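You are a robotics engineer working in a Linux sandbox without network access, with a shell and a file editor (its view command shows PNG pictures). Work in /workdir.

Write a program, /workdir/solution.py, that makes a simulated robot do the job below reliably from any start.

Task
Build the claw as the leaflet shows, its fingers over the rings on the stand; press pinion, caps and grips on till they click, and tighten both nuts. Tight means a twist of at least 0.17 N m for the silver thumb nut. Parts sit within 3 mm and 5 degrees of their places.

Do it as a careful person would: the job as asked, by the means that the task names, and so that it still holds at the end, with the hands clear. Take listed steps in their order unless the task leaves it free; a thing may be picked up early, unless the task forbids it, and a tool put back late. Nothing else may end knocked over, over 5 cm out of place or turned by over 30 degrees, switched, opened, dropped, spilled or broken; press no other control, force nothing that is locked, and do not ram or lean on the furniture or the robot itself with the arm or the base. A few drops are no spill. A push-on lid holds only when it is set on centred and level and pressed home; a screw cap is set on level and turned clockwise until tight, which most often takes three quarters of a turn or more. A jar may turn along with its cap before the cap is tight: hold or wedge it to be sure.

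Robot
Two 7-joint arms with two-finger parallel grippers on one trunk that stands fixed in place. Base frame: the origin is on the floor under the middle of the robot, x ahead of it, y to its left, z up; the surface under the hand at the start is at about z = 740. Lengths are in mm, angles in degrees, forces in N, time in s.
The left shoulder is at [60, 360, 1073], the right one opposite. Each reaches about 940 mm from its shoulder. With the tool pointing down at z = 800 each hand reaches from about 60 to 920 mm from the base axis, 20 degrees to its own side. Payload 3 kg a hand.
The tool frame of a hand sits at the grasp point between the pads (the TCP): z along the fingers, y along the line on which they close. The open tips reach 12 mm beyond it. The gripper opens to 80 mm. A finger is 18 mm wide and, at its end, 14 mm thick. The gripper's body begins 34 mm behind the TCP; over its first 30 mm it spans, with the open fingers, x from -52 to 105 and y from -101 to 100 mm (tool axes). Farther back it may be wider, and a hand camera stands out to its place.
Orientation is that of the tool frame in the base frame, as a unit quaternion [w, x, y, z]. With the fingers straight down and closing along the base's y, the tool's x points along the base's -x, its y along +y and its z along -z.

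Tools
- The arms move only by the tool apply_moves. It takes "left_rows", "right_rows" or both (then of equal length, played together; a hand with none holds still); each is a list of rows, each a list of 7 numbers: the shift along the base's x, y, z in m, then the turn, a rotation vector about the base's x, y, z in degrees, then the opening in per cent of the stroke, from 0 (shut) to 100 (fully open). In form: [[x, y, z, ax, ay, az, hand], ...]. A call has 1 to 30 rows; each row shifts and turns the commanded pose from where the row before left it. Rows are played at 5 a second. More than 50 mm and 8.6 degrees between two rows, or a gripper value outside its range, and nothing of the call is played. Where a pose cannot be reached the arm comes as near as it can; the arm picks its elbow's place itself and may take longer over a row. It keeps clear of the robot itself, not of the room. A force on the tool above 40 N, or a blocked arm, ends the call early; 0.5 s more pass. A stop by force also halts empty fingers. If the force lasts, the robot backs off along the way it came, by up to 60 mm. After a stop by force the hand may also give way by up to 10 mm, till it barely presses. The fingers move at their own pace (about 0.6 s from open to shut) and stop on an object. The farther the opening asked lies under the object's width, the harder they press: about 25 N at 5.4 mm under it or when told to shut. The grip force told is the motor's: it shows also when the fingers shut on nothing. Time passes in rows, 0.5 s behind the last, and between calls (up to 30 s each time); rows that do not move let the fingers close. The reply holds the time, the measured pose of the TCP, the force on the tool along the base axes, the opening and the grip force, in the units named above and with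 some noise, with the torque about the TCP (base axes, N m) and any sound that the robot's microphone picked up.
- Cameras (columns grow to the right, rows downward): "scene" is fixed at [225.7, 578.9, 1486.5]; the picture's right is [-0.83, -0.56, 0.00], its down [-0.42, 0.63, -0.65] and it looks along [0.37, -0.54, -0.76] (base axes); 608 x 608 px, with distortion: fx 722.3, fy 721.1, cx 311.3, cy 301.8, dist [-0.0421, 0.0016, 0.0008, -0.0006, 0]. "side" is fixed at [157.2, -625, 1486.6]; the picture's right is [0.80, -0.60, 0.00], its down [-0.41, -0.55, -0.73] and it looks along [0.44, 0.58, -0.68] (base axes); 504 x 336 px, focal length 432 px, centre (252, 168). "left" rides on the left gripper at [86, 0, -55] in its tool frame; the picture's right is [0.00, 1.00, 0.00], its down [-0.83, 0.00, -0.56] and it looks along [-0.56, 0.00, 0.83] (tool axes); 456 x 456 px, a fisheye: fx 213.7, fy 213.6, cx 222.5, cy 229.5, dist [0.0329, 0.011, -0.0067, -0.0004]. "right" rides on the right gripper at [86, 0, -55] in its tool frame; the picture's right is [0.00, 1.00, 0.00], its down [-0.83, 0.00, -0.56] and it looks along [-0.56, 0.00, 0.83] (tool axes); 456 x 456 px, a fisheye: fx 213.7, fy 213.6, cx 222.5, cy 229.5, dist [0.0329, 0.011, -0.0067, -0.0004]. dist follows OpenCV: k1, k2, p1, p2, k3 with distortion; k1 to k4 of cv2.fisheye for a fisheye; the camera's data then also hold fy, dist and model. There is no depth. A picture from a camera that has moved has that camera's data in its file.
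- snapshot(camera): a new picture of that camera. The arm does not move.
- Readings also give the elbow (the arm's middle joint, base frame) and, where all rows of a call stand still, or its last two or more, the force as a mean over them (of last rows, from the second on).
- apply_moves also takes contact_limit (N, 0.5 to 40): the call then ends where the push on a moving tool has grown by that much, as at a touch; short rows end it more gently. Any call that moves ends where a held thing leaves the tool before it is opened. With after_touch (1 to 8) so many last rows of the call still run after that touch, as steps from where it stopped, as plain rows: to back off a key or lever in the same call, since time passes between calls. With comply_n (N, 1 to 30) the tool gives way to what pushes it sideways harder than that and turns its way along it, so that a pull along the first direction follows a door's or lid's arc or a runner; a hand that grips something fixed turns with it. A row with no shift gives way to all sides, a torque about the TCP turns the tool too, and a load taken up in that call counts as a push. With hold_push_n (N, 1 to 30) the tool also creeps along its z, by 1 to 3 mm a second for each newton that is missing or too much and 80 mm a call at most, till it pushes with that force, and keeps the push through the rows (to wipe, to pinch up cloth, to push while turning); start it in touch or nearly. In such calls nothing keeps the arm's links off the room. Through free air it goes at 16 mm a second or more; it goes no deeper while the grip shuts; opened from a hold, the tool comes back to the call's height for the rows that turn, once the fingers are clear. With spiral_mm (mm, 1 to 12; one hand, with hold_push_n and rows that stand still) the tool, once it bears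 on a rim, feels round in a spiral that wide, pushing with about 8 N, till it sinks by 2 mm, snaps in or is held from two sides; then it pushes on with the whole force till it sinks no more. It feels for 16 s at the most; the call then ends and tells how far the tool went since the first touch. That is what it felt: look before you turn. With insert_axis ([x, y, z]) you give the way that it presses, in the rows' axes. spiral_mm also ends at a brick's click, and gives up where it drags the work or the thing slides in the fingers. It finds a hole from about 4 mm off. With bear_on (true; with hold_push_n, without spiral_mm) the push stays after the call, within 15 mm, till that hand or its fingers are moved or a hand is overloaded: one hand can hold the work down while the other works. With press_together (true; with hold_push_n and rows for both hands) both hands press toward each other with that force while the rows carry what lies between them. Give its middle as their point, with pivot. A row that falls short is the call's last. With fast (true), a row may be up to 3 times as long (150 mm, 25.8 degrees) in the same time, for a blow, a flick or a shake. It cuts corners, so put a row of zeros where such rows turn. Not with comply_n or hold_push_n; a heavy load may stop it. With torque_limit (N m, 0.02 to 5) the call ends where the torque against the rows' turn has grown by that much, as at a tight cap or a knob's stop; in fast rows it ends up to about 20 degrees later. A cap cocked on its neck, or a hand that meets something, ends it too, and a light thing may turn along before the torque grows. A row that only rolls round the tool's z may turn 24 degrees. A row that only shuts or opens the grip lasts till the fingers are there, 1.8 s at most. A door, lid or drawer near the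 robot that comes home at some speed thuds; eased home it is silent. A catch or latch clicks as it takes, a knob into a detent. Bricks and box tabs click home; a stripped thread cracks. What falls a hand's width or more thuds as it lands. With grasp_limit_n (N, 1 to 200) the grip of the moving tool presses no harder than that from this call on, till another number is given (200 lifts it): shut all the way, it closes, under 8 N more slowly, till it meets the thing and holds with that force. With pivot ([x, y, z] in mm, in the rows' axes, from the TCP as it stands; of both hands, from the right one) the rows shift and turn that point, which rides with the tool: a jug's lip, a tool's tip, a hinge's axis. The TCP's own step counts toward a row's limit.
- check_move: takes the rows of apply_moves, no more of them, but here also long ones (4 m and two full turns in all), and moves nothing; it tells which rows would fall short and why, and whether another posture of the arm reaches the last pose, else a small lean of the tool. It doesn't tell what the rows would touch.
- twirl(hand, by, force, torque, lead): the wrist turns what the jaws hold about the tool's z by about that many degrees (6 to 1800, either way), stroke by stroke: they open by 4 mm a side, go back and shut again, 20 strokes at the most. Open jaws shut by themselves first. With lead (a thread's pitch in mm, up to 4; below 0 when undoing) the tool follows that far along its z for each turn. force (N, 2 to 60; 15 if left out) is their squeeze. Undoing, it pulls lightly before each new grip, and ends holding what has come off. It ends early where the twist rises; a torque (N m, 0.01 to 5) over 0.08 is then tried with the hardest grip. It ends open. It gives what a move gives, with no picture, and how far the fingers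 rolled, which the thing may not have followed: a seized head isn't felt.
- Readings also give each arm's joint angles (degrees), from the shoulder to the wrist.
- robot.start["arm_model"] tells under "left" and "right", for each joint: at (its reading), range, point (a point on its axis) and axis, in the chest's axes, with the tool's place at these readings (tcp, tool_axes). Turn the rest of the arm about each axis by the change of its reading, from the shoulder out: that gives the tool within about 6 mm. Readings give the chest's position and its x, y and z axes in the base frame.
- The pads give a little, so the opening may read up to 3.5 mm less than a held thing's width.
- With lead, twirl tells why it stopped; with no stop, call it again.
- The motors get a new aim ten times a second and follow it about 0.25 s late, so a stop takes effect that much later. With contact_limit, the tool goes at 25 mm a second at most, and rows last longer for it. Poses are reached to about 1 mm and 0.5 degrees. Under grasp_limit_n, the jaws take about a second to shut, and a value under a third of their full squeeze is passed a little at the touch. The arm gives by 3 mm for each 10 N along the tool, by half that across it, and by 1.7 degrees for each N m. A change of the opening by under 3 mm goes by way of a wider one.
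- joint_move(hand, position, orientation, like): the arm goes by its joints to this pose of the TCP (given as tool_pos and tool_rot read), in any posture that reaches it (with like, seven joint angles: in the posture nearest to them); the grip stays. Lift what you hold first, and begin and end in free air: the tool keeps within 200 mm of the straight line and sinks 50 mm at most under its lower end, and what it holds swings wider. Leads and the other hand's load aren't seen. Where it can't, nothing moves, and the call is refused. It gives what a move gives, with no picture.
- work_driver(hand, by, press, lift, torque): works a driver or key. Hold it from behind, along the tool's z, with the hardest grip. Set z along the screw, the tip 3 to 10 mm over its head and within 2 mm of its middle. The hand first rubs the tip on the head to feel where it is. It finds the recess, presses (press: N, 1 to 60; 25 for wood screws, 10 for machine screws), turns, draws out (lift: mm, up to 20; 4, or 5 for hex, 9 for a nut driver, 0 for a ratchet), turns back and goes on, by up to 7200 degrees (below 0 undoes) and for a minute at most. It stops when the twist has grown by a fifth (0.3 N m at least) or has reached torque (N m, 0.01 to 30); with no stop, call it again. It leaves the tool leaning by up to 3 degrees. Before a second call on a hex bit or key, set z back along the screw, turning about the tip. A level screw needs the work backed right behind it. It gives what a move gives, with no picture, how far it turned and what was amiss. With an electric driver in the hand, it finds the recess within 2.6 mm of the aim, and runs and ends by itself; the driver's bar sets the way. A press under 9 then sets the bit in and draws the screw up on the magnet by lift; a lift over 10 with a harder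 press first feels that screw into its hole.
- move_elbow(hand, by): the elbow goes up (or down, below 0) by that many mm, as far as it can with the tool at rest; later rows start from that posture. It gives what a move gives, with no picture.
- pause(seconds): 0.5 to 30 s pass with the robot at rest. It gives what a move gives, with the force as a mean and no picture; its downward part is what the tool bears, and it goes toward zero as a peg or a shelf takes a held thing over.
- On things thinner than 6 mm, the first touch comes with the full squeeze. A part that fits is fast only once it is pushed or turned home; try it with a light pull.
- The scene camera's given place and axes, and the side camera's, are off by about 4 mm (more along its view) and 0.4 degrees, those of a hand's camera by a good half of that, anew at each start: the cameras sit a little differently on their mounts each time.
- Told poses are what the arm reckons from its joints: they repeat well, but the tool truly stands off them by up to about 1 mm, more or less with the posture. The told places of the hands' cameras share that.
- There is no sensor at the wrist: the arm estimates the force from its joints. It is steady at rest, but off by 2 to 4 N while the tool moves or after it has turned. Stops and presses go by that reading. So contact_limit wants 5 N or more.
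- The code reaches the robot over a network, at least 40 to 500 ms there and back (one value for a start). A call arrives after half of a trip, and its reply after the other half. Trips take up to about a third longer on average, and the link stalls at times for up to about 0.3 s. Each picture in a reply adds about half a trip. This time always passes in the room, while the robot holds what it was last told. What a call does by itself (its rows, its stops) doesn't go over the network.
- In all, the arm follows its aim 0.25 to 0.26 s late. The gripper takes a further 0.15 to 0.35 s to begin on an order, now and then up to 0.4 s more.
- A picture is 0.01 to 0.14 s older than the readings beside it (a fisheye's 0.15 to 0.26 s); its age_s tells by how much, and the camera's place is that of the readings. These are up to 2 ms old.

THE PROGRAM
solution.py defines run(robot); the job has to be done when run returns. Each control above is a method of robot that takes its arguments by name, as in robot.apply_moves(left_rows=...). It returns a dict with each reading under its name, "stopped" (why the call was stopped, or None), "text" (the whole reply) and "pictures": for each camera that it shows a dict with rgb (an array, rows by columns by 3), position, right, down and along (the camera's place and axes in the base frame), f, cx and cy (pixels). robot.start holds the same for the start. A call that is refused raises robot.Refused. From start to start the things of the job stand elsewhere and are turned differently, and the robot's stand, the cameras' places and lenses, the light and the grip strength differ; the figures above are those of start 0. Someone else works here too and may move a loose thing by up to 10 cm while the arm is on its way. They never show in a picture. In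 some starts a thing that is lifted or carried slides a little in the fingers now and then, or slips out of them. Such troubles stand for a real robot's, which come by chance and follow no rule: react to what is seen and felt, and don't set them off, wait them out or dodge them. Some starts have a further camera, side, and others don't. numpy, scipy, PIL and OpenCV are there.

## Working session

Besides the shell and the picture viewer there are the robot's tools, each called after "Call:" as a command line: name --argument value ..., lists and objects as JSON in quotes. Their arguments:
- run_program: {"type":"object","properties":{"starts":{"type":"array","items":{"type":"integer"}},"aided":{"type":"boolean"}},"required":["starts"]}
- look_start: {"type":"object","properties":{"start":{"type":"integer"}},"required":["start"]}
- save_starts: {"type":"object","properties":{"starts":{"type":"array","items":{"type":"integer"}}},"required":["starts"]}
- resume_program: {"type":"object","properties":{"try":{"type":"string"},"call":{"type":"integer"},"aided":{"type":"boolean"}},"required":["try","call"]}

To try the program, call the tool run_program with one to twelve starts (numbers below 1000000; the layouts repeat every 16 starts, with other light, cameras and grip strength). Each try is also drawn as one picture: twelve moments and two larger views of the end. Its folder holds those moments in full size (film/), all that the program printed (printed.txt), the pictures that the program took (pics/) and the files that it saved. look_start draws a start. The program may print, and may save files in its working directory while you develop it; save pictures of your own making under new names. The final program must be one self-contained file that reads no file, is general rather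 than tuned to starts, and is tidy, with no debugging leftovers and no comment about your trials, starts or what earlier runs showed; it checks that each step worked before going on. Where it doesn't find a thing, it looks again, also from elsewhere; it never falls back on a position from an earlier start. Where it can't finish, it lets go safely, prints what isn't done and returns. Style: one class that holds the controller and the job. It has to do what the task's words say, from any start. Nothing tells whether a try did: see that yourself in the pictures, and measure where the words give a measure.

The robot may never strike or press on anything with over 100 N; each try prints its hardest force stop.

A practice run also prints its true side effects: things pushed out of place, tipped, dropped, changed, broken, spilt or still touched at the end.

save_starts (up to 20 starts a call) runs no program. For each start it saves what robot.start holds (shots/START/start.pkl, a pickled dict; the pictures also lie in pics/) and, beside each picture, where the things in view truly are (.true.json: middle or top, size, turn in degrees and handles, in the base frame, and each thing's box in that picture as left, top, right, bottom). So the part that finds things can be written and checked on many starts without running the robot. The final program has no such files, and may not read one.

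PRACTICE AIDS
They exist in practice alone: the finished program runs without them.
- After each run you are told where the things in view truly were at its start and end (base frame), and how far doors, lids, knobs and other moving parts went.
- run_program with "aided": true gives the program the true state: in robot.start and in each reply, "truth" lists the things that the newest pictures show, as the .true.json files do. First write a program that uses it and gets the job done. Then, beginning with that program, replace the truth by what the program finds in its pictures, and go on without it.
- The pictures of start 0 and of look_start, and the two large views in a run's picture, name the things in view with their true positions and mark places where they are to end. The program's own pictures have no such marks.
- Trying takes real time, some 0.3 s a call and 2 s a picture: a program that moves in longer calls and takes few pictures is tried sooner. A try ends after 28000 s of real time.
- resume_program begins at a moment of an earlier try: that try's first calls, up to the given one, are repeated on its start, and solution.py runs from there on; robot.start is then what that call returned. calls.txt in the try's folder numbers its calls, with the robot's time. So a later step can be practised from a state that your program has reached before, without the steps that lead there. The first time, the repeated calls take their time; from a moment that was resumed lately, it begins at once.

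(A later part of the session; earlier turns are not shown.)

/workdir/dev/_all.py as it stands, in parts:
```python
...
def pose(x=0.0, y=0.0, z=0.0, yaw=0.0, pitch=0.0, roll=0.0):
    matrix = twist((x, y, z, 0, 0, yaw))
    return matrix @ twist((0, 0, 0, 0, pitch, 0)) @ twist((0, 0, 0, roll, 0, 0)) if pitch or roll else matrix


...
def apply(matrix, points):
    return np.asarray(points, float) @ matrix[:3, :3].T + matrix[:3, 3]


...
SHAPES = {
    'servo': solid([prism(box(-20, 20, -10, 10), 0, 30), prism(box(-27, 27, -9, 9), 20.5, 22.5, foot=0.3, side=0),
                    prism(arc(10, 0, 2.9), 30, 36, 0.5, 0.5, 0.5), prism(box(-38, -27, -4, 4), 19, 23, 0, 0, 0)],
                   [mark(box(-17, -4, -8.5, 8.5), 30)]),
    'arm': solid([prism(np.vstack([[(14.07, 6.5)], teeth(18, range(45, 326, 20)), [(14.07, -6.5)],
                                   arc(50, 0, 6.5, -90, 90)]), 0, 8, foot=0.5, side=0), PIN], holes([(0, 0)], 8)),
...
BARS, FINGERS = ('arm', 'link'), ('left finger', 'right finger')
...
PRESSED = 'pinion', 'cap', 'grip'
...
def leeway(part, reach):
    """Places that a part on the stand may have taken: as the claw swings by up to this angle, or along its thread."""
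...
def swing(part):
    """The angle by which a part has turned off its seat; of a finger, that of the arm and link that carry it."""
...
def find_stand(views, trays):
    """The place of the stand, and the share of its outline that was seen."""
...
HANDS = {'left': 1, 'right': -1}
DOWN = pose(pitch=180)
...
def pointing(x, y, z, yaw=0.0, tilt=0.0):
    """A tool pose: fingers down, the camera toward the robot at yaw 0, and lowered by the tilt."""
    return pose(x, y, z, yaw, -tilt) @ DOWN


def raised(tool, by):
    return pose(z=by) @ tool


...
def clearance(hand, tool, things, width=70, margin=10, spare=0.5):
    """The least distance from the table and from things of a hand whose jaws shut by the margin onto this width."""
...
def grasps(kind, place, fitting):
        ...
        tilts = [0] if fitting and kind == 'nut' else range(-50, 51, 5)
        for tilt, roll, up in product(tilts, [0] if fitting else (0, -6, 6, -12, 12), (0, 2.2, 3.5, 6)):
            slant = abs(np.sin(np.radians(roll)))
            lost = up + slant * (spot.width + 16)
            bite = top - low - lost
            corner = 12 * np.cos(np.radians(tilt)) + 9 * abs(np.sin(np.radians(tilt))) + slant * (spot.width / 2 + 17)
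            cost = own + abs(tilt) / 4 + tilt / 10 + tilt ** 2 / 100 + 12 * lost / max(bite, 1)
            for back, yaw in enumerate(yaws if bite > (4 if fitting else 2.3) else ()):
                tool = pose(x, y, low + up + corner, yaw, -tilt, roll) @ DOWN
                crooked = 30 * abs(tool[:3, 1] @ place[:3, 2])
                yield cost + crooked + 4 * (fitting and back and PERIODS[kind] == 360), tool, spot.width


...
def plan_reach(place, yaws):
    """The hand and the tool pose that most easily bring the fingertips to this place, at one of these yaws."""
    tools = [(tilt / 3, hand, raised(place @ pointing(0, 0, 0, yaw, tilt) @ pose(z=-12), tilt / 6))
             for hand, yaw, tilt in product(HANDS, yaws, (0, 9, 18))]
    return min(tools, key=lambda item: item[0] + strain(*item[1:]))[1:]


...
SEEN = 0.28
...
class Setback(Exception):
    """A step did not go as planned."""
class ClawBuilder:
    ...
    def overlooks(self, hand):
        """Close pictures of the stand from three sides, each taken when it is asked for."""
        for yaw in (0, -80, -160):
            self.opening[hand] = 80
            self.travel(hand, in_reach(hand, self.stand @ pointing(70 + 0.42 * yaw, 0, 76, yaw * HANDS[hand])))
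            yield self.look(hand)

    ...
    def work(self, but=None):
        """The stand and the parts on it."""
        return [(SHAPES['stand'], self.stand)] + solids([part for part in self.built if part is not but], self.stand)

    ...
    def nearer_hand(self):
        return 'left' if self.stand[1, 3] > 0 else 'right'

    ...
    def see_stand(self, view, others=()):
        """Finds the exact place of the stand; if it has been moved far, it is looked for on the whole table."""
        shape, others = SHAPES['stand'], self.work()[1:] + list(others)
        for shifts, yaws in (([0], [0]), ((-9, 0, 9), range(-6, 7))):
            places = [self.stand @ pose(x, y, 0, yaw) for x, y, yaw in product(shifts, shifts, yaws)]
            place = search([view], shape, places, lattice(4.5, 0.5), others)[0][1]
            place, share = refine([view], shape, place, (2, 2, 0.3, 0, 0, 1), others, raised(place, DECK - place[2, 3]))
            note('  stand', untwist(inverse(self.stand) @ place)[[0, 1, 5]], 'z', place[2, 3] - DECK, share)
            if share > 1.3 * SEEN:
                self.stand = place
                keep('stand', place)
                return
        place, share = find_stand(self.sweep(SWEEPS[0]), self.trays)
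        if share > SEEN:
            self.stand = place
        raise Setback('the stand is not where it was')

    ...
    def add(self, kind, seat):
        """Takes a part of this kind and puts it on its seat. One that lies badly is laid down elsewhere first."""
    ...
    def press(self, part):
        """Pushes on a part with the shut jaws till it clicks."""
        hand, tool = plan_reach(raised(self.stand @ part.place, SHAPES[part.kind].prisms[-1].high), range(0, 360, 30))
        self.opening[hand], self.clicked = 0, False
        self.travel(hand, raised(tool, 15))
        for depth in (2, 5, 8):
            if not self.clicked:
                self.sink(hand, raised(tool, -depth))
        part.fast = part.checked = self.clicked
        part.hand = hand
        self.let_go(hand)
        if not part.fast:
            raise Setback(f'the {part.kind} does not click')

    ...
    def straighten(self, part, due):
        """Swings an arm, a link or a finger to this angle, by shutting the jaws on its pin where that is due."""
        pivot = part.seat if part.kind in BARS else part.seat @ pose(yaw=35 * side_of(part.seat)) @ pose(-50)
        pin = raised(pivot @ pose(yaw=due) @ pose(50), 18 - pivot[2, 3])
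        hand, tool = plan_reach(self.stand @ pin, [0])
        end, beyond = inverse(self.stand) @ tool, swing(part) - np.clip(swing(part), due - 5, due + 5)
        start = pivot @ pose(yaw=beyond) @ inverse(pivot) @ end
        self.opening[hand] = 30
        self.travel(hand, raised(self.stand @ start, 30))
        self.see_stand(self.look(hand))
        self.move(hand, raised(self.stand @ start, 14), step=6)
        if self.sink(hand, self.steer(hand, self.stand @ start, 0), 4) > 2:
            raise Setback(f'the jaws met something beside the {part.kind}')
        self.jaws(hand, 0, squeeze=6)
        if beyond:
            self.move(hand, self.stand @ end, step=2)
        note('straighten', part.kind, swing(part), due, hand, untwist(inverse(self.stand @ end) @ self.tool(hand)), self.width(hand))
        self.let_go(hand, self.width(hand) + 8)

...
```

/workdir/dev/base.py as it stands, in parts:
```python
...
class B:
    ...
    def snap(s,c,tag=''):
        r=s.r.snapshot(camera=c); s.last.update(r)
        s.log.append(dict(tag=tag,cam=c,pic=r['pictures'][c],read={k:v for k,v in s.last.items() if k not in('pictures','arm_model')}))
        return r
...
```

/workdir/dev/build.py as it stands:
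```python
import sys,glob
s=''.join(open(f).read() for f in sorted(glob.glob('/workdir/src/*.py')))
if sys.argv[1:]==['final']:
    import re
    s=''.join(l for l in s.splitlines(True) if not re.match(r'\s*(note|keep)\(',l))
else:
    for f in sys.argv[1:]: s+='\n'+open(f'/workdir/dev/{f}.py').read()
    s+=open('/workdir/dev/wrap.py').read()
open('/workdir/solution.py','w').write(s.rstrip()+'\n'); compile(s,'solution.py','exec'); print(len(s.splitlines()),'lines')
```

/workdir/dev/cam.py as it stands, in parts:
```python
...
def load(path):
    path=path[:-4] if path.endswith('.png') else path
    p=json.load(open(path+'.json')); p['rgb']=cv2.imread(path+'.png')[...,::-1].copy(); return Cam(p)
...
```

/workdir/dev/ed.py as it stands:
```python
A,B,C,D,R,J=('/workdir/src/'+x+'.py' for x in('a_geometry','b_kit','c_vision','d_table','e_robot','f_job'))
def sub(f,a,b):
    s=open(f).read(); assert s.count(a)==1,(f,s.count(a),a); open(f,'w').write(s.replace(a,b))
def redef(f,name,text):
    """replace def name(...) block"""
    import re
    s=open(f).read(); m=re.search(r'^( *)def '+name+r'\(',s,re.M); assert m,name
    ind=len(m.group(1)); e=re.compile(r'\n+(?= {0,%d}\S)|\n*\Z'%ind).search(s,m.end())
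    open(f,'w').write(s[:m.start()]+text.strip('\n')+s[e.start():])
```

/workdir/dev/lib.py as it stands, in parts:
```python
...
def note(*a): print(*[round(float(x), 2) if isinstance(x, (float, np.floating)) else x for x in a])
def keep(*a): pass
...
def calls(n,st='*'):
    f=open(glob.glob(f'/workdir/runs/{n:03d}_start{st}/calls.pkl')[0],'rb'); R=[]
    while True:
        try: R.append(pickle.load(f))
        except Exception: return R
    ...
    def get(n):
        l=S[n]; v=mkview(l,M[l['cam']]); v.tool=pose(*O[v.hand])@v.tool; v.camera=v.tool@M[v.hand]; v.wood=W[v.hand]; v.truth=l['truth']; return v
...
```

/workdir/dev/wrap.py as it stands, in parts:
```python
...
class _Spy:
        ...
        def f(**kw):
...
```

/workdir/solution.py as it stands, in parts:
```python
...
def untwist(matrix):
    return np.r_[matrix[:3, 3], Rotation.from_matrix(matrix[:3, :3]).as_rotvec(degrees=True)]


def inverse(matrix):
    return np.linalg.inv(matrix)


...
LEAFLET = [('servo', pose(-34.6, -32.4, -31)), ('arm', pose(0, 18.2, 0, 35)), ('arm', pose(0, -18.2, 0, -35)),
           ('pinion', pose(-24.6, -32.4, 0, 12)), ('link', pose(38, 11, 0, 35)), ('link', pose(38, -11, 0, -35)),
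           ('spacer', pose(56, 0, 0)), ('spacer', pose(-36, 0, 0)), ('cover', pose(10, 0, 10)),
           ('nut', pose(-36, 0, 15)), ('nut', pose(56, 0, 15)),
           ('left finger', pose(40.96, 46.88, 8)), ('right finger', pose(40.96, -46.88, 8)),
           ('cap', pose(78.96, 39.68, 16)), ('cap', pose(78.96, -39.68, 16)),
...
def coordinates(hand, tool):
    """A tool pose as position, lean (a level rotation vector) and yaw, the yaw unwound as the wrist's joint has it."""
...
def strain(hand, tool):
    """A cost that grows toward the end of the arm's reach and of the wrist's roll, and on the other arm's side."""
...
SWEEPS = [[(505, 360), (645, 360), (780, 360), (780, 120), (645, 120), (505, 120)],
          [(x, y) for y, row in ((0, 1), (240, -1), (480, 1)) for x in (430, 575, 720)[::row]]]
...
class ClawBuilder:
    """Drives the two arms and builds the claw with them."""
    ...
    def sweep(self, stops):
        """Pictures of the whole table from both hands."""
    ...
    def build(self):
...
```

View /workdir/v/a.png

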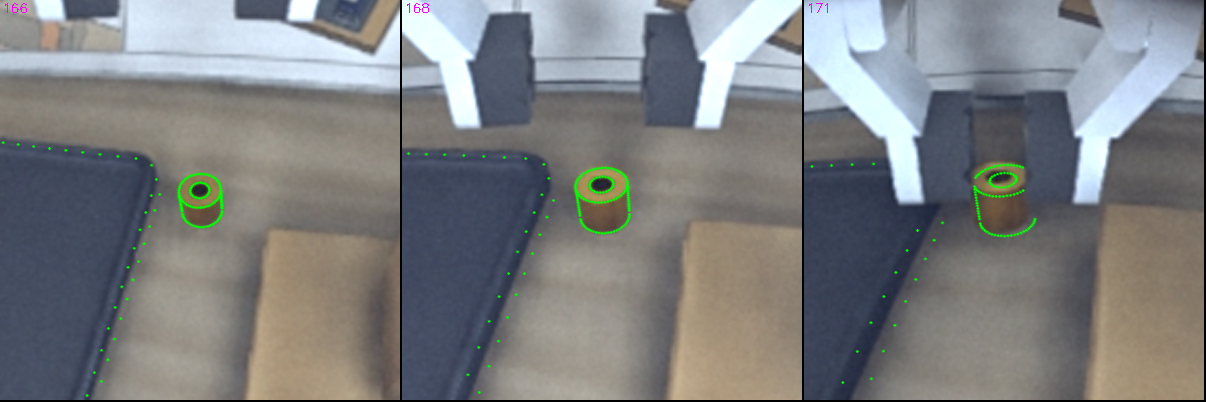

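```bash
cd /workdir/dev && python - <<'EOF'
from ed import *
sub(R,"tool = pose(x, y, low + up + corner, yaw, -tilt, roll) @ DOWN","tool = pose(x, y, low + up + corner, yaw, -tilt, roll) @ pose(y=-roll / 5.7) @ DOWN")
sub(J,"for shifts, yaws in (([0], [0]), ((-9, 0, 9), range(-6, 7))):","for shifts, yaws, due in (([0], [0], 1.3 * SEEN), ((-9, 0, 9), range(-6, 7), SEEN)):")
sub(J,"if share > 1.3 * SEEN:","if share > due:")
EOF
python - <<'EOF'
from lib import *
print(apply(pose(0,0,0,0,0,12)@pose(y=-12/5.7)@DOWN,(0,0,10)))
EOF
(python t3.py 2 3 4 5 > /tmp/a & python t3.py 6 7 9 11 >/tmp/b; wait; cat /tmp/a /tmp/b)
```

```text
[  0.     0.02 -10.22]
2 23s servo inf REL 43r t25 o6/10 | cap 19l t25 o6/10 (8s)
3 16s cap inf REL 29r t8 o10/10 (7s)
4 23s link inf REL 19l t0 o10/10 (6s) | cap inf REL 56r t50 o10/10
5 24s nut inf REL 13r t1 o10/10 | left f inf REL 6l t0 o10/10 | right  inf REL 23l t0 o10/10
6 33s spacer inf REL 43l t12 o10/10 DRAW 27l t8 o10/10 (19s) | left f inf REL 6l t0 o10/10
7 17s nut inf REL 18r t22 o10/10
9 16s spacer inf REL 59r t23 o10/10 DRAW 16r t25 o10/10 | right  50l t35 o4/10 REL 8l t5 o10/10
11 30s spacer inf REL 44r t16 o4/10 DRAW 22r t20 o4/10 (9s) | cap 24r t20 o6/10 (7s)
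```

```bash
cd /workdir/dev && cat > x3.py <<'EOF'
LIMIT = 1700
def run(robot):
    b = ClawBuilder(robot)
    b.build()
    note('END', b.done)
    robot.snapshot(camera='scene')
    keep('final', [v.tool for v in b.overlooks(b.nearer_hand())])
    place, share = find_stand(b.sweep(SWEEPS[0]), b.trays)
    note('refound', untwist(inverse(b.stand) @ place), share)
EOF
python build.py x3 && python -m pyflakes ../solution.py 2>&1 | head; python - <<'EOF'
from lib import *
# dry checks of new helpers
S=pose(650,20,788,2)
for i in (1,4,11,12,3,9):
    k,seat=LEAFLET[i]; p=SimpleNamespace(kind=k,seat=seat,place=seat); L=leeway(p,5); p.place=L[-1]; print(k,len(L),round(swing(p),2),end=' | ')
h,t=plan_reach(S@pose(79,40,18,35),[0]); print(h,coordinates(h,t))
h,t=plan_reach(pose(750,0,788)@pose(140,20,35),range(0,360,30)); print(h,coordinates(h,t),strain(h,t))
EOF
```

```text
1733 lines
python3.13: No module named pyflakes
arm 15 5.0 | link 15 5.0 | left finger 15 5.0 | right finger 15 5.0 | pinion 15 5.0 | nut 11 0.0 | left [727.56  62.73 818.     0.    -0.    37.  ]
left [890.  20. 835.   0.  -0.   0.] inf
```

```bash
cd /workdir/dev && python - <<'EOF'
from ed import *
redef(R,'plan_reach','''
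def plan_reach(place, yaws, things, width):
    """The hand and the tool pose that most easily bring the fingertips to this place, at one of these yaws."""
    found = []
    for hand, yaw, tilt in product(HANDS, yaws, range(-36, 37, 9)):
        tool = raised(place @ pointing(0, 0, 0, yaw, tilt) @ pose(z=-12), abs(tilt) / 6)
        cramped = max(-clearance(hand, tool, things, width), 0)
        found.append((abs(tilt) / 3 + strain(hand, tool) + 10 * cramped, hand, tool))
    return min(found, key=lambda item: item[0])[1:]
''')
sub(J,"plan_reach(self.stand @ pin, [0])","plan_reach(self.stand @ pin, (0, 180), [self.leaflet] + self.work(), 20)")
sub(J,"""        hand, tool = plan_reach(raised(self.stand @ part.place, SHAPES[part.kind].prisms[-1].high), range(0, 360, 30))
""","""        top = raised(self.stand @ part.place, SHAPES[part.kind].prisms[-1].high)
        hand, tool = plan_reach(top, range(0, 360, 30), [self.leaflet] + self.work(), 0)
""")
EOF
cat > dry.py <<'EOF'
from lib import *
import random
FF=pickle.load(open('ff.pkl','rb')); PP=pickle.load(open('pp.pkl','rb'))
C=calls(10,2); PIC=[c for c in C if c['name']=='snapshot'][-1]['reply']['pictures']; PIC=list(PIC.values())[0]
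LOG=[]
def note(*a): LOG.append(a)
class Fake:
    class Refused(Exception): pass
    def __init__(s): s.start=dict(C[0]['reply']); s.r=dict(s.start); s.t=0
    def apply_moves(s,**k):
        stop=None
        for h in HANDS:
            rows=k.get(h+'_rows',[]); assert len(rows)<=30; json.dumps(rows)
            for r in rows:
                assert np.linalg.norm(r[:3])<=.05 and (np.linalg.norm(r[3:6])<=8.6 or r[3]==r[4]==0 and abs(r[5])<=24)
                s.r[h+'_tool_pos']=list(np.add(s.r[h+'_tool_pos'],np.multiply(r[:3],1000)))
                s.r[h+'_tool_rot']=list((Rotation.from_rotvec(r[3:6],degrees=True)*Rotation.from_quat(s.r[h+'_tool_rot'],scalar_first=True)).as_quat(scalar_first=True))
                s.r[h+'_gripper_width']=r[6]*.8 if r[6] else s.w
            s.t+=len(rows)*.2
        s.t+=.7
        if 'torque_limit' in k: stop='as much as was asked'
        return dict(s.r,stopped=stop,heard='snap' if 'contact_limit' in k and s.snap() else None)
    def snapshot(s,camera): return dict(pictures={camera:PIC},stopped=None)
class B(ClawBuilder):
    def survey(b):
        F,Lf=FF[ST]; b.stand=F['stand'][0]; b.trays=[(SHAPES[k],F[k][0]) for k in F if k!='stand']; b.leaflet=SHAPES['leaflet'],Lf@pose(roll=90); b.loose=list(PP[ST])
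    def pick(b,p): b.robot.w=getattr(p,'width',0)-1; super().pick(p)
    def see_loose(b,*a): pass
    def see_held(b,v):
        if random.random()<.1: raise Setback('x')
        return b.carry.held
    def see_stand(b,*a): pass
    def see_built(b,v,p,o=()):
        if not hasattr(p,'once'): p.once=1; super().see_built(v,p,o)
        if p.kind in BARS+FINGERS: p.place=p.seat; p.place=random.choice(leeway(p,8)) if random.random()<.15 else p.seat
        if p.kind=='nut': p.place=raised(p.seat,4.5 if p.once==1 else 0); p.once+=1
        return True
ST=int(sys.argv[1]); f=Fake(); b=B(f); f.snap=lambda: (b.carry.part.kind if b.carry else 'cap') in PRESSED and random.random()<.3
b.build(); print(f.t,Counter(a[0] for a in LOG),[a for a in LOG if a[0]=='SETBACK'])
EOF
python dry.py 10
```

```text
pick link left cost 0.99 at [582.  63. 740.] grasp [24.   0.  13.3] tool [ -0.  -0. -25.] open 10 10
  shut [0. 0. 0. 0. 0. 0.] w 12
put down [447.   7. 740.] lean 0.0 above 0.0
drawn [-40.    -0.16   0.  ] 12
===== 0 servo
relocate inf
pick servo right cost 25.48 at [ 938. -276.  740.] grasp [-15.   -0.   30.9] tool [  7. -29. 194.] open 10 10
  shut [ 0. -0. -0.  0.  0. -0.] w 19
put down [485. -55. 740.] lean 0.0 above 0.0
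pick servo right cost 6.77 at [485. -55. 740.] grasp [13.  0. 33.] tool [-0. -0. -0.] open 10 2.4
  shut [ 0.  0.  0. -0.  0. -0.] w 19
  over2 [-0.  -0.  16.5  0.  -0.   0. ]
  entry [-0. -0. 11.  0. -0.  0.] above 0.0
  down  [ 0.  0. -1.  0. -0.  0.] False
  built servo [-0.06 -0.42  0.   -2.3 ] 0.14
  built servo [-0.06 -0.42  0.   -2.3 ] 0.14
===== 1 arm
pick arm left cost 5.72 at [694. 261. 744.] grasp [31.   0.  13.3] tool [-0. -0. -1.] open 10 6
  shut [ 0. -0.  0.  0.  0. -0.] w 12
  over2 [-0.  0. 11.  0.  0.  0.]
  entry [-0.   0.   5.5  0.   0.   0. ] above 0.0
  down  [ 0. -0. -1.  0.  0.  0.] False
  built arm [-0.03 -0.26 -0.    0.5 ] 0.1
  built arm [  0.04   0.3    0.   -14.15] 0.1
===== 2 arm
pick arm left cost 10.86 at [670. 403. 740.] grasp [31.   0.  13.3] tool [  0.   0. 114.] open 10 6
  shut [ 0.  0.  0. -0.  0. -0.] w 12
  over2 [-0. -0. 11. -0.  0.  0.]
  entry [-0.  -0.   5.5 -0.   0.  -0. ] above 0.0
  down  [ 0.  0. -1.  0. -0. -0.] False
  built arm [-0.01 -0.25 -0.    0.46] 0.1
  built arm [  0.04   0.31   0.   -14.19] 0.1
===== 3 pinion
pick pinion left cost 23.47 at [887. 166. 744.] grasp [ 0.  -0.  26.1] tool [-11. -22. -26.] open 10 10
  shut [ 0.  0.  0. -0. -0.  0.] w 13
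  over2 [ 0.  -0.   9.5  0.   0.  -0. ]
  entry [ 0. -0.  4.  0.  0. -0.] above 0.0
  down  [-0.  0. -2.  0.  0. -0.] True
===== 4 link
pick link left cost 5.44 at [725. 321. 744.] grasp [42.   0.  13.3] tool [  -0.    0. -175.] open 10 10
  shut [ 0.  0.  0.  0. -0.  0.] w 12
  over2 [-0.  0. 11. -0. -0.  0.]
  entry [-0.   0.   5.5 -0.  -0.   0. ] above 0.0
  down  [ 0. -0. -1. -0. -0.  0.] False
  built link [ 0.01 -0.05  0.   -0.16] 0.15
  built link [ 0.01 -0.05  0.   -0.16] 0.15
===== 5 link
pick link left cost 8.73 at [447.   7. 740.] grasp [42.  -0.  14.7] tool [ 5. -9. 30.] open 10 10
  shut [-0.  0.  0. -0. -0.  0.] w 12
  over2 [-0. -0. 11.  0.  0. -0.]
  entry [-0.  -0.   5.5  0.   0.  -0. ] above 0.0
  down  [ 0.  0. -1.  0.  0. -0.] False
  built link [ 0.01 -0.03  0.    0.07] 0.14
  built link [ 0.01 -0.03  0.    0.07] 0.14
===== 6 spacer
pick spacer right cost 5.03 at [ 540. -216.  740.] grasp [-0.   0.  18.1] tool [-9.  5. 60.] open 10 10
  shut [-0.  0.  0.  0.  0. -0.] w 11
SETBACK x
put down [470. -20. 740.] lean 0.0 above 0.0
===== 6 spacer
pick spacer left cost 2.21 at [470. -20. 740.] grasp [ 0.   0.  16.7] tool [ -0.   0. -90.] open 10 10
  shut [0. 0. 0. 0. 0. 0.] w 11
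  over2 [-0.  0. 19.  0.  0. -0.]
  entry [-0.   0.  13.5  0.   0.  -0. ] above 0.0
  down  [ 0. -0. -1.  0.  0. -0.] False
  built spacer [ 1.36  0.91  0.   -0.  ] 0.15
  built spacer [ 1.36  0.91  0.   -0.  ] 0.15
===== 7 spacer
pick spacer right cost 1.48 at [ 678. -334.  740.] grasp [-0.  -0.  16.7] tool [ 0. -0. 48.] open 10 10
  shut [-0.  0.  0. -0. -0. -0.] w 11
  over2 [ 0.  0. 19. -0.  0. -0.]
  entry [ 0.   0.  13.5 -0.   0.  -0. ] above 0.0
  down  [-0. -0. -1. -0.  0.  0.] False
  built spacer [-1.32 -0.98  0.   -0.  ] 0.14
  built spacer [-1.32 -0.98  0.   -0.  ] 0.14
===== 8 cover
pick cover right cost 2.62 at [ 822. -236.  753.] grasp [-0.  -0.  11.2] tool [-0. -0. -0.] open 10 10
  shut [ 0. -0.  0.  0. -0.  0.] w 45
  over2 [ 0.   0.  13.5 -0.   0.  -0. ]
  entry [ 0.  0.  8. -0.  0.  0.] above 0.0
  down  [-0. -0. -1. -0.  0. -0.] False
  built cover [ 0.19  1.17 -0.    0.21] 0.1
  built cover [ 0.19  1.17 -0.    0.21] 0.1
===== 9 nut
pick nut left cost 1.47 at [582. 106. 740.] grasp [ 0.  -0.  16.5] tool [ -0.  -0. -72.] open 10 10
  shut [ 0. -0.  0. -0.  0.  0.] w 23
  over2 [ 0.  -0.   3.5  0.   0.  -0. ]
  entry [-0.  0. -0.  0.  0. -0.] above 0.0
  down  [-0.  0. -2.  0.  0. -0.] False
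  built nut [-0.01 -0.04  4.59 -0.  ] 0.11
  built nut [-0.01 -0.04  4.59 -0.  ] 0.11
  stroke 4.5 [-34.   -0.   36.2] 23
  stroke 3.97 [-34.   -0.   35.7] 23
  stroke 3.43 [-34.    -0.    35.17] 23
  stroke 2.9 [-34.    -0.    34.63] 23
  stroke 2.37 [-34.   -0.   34.1] 23
  stroke 1.83 [-34.    -0.    33.57] 23
  stroke 1.3 [-34.    -0.    33.03] 23
  stroke 0.77 [-34.    0.   32.5] 23
  stroke 0.23 [-34.     0.    31.97] 23
  yaw 46.87 0.3
  twist [True] 6.87 [-34.    0.   32.5]
  yaw 6.87 0.3
  twist [True, True] -33.13 [-34.    0.   32.5]
===== 10 nut
relocate inf
pick nut right cost 0.15 at [ 747. -324.  740.] grasp [-0.   0.  16.5] tool [ 0. -0. 60.] open 10 10
  shut [-0.  0.  0.  0.  0. -0.] w 23
put down [470. -20. 740.] lean 0.0 above 0.0
pick nut left cost 1.53 at [470. -20. 740.] grasp [ 0.   0.  16.5] tool [ -0.   0. -90.] open 10 10
  shut [ 0.  0.  0. -0.  0. -0.] w 23
  over2 [-0.   0.   3.5 -0.  -0.  -0. ]
  entry [ 0. -0. -0. -0. -0. -0.] above 0.0
  down  [ 0. -0. -2. -0. -0. -0.] False
  built nut [-0.   -0.05  4.11  0.  ] 0.11
  built nut [-0.   -0.05  4.11  0.  ] 0.11
  stroke 4.5 [56.  -0.  36.2] 23
  stroke 3.97 [56.  -0.  35.7] 23
  stroke 3.43 [56.   -0.   35.17] 23
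  stroke 2.9 [56.   -0.   34.63] 23
  stroke 2.37 [56.  -0.  34.1] 23
  stroke 1.83 [56.   -0.   33.57] 23
  stroke 1.3 [56.   -0.   33.03] 23
  stroke 0.77 [56.   0.  32.5] 23
  stroke 0.23 [56.    0.   31.97] 23
  yaw 50.02 0.3
  twist [True] 10.02 [56.   0.  32.5]
  yaw 10.02 0.3
  twist [True, True] -29.98 [56.   0.  32.5]
===== 11 left finger
line up [('arm', np.float64(-0.0)), ('arm', np.float64(0.0)), ('link', np.float64(5.6)), ('link', np.float64(0.0))]
straighten link 5.57 -0.0 left [-0.  0.  0.  0. -0. -0.] 23
line up [('arm', np.float64(-0.0)), ('arm', np.float64(2.7)), ('link', np.float64(-0.0)), ('link', np.float64(0.0))]
straighten arm 2.71 0 right [-0.  0. -0. -0. -0. -0.] 23
line up [('arm', np.float64(-0.0)), ('arm', np.float64(2.7)), ('link', np.float64(7.0)), ('link', np.float64(-6.6))]
straighten arm 2.71 0 right [-0.  0. -0. -0. -0. -0.] 23
line up [('arm', np.float64(-0.0)), ('arm', np.float64(0.0)), ('link', np.float64(-0.0)), ('link', np.float64(0.0))]
pick left finger left cost 18.29 at [892. 224. 744.] grasp [50.  -9.4 13.3] tool [   0.    0. -196.] open 10 10
  shut [ 0.  0.  0.  0. -0.  0.] w 13
  over2 [-0.  -0.  17.5  0.  -0.   0. ]
  entry [-0. -0. 12.  0. -0.  0.] above 0.0
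  down  [ 0.  0. -1.  0. -0. -0.] False
  built left finger [ 0.31  0.29 -0.   -0.96] 0.15
  built left finger [  4.93 -13.4   -0.    -0.35] 0.18
===== 12 right finger
line up [('left finger', np.float64(0.0)), ('arm', np.float64(0.0)), ('link', np.float64(7.7))]
straighten link 7.71 0.0 left [-0.  0.  0.  0.  0.  0.] 13
line up [('left finger', np.float64(-5.9)), ('arm', np.float64(0.0)), ('link', np.float64(0.0))]
straighten left finger -5.86 0 left [-0. -0. -0.  0. -0. -0.] 13
line up [('left finger', np.float64(0.0)), ('arm', np.float64(0.0)), ('link', np.float64(-2.3))]
straighten link -2.29 0.0 left [-0.  0.  0. -0.  0.  0.] 13
line up [('left finger', np.float64(0.0)), ('arm', np.float64(0.0)), ('link', np.float64(0.0))]
pick right finger left cost 13.05 at [537. 187. 740.] grasp [50.   9.5 15.2] tool [  15.   -4. -105.] open 10 10
  shut [-0.  0.  0. -0.  0.  0.] w 13
  over2 [-0.  -0.  17.5 -0.   0.  -0. ]
  entry [-0. -0. 12. -0.  0. -0.] above 0.0
  down  [ 0.  0. -1. -0.  0. -0.] False
  built right finger [ 1.09 -0.11  0.   -0.17] 0.13
  built right finger [ 1.09 -0.11  0.   -0.17] 0.13
===== 13 cap
pick cap left cost 4.4 at [794. 134. 740.] grasp [ 0.   0.  15.2] tool [ -5.  -1. -84.] open 10 10
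  shut [ 0.  0.  0.  0. -0. -0.] w 12
  over2 [-0.   0.   9.5  0.   0.   0. ]
  entry [-0.  0.  4.  0.  0.  0.] above 0.0
  down  [ 0. -0. -2.  0.  0.  0.] True
===== 14 cap
pick cap right cost 5.6 at [ 775. -141.  744.] grasp [ 0.   0.  15.9] tool [-9.  5. 60.] open 10 10
  shut [-0. -0.  0.  0.  0.  0.] w 12
  over2 [ 0.   0.   9.5  0.  -0.  -0. ]
  entry [ 0.  0.  4.  0. -0.  0.] above 0.0
===== 15 cap
pick cap right cost 6.52 at [ 762. -188.  744.] grasp [ 0.  -0.  15.9] tool [-9.  5. 60.] open 10 10
  shut [0. 0. 0. 0. 0. 0.] w 12
  over2 [ 0.   0.   9.5  0.  -0.   0. ]
  entry [ 0.  0.  4.  0. -0.  0.] above 0.0
===== 16 cap
pick cap right cost 2.57 at [ 832. -315.  740.] grasp [ 0.  -0.  14.5] tool [ 0. -0. 72.] open 10 10
  shut [-0.  0.  0. -0. -0.  0.] w 12
  over2 [-0.  -0.   9.5 -0.   0.  -0. ]
  entry [-0. -0.  4. -0.  0. -0.] above 0.0
===== 17 grip
pick grip left cost 11.87 at [788. 187. 744.] grasp [ 0.  -0.  19.1] tool [ 20.   2. -84.] open 10 10
  shut [ 0. -0.  0. -0.  0.  0.] w 16
  over2 [ 0.  -0.  16.5 -0.  -0.   0. ]
  entry [ 0. -0. 11. -0. -0.  0.] above 0.0
===== 18 grip
pick grip right cost 18.81 at [ 616. -232.  740.] grasp [-0.  -0.  19.6] tool [-26.  15.  60.] open 10 10
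  shut [-0.  0.  0. -0.  0. -0.] w 16
  over2 [ 0.   0.  16.5  0.  -0.   0. ]
  entry [ 0.  0. 11.  0. -0.  0.] above 0.0
  down  [-0. -0. -2.  0. -0. -0.] False
  down  [-0.  -0.  -3.5  0.  -0.  -0. ] False
  down  [-0. -0. -5.  0. -0. -0.] False
  down  [-0. -0. -7.  0. -0. -0.] True
line up [('left finger', np.float64(0.0)), ('right finger', np.float64(0.0))]
The claw is built.
1050.4000000000062 Counter() []
```

```bash
cd /workdir; ls; wc -l src/*.py; cat dev/build.py
```

```text
dev
pics
runs
shots
solution.py
src
start0
v
  213 src/a_geometry.py
  161 src/b_kit.py
  224 src/c_vision.py
  224 src/d_table.py
  196 src/e_robot.py
  675 src/f_job.py
 1693 total
import sys,glob
s=''.join(open(f).read() for f in sorted(glob.glob('/workdir/src/*.py')))
if sys.argv[1:]==['final']:
    import re
    s=''.join(l for l in s.splitlines(True) if not re.match(r'\s*(note|keep)\(',l))
else:
    for f in sys.argv[1:]: s+='\n'+open(f'/workdir/dev/{f}.py').read()
    s+=open('/workdir/dev/wrap.py').read()
open('/workdir/solution.py','w').write(s.rstrip()+'\n'); compile(s,'solution.py','exec'); print(len(s.splitlines()),'lines')
```

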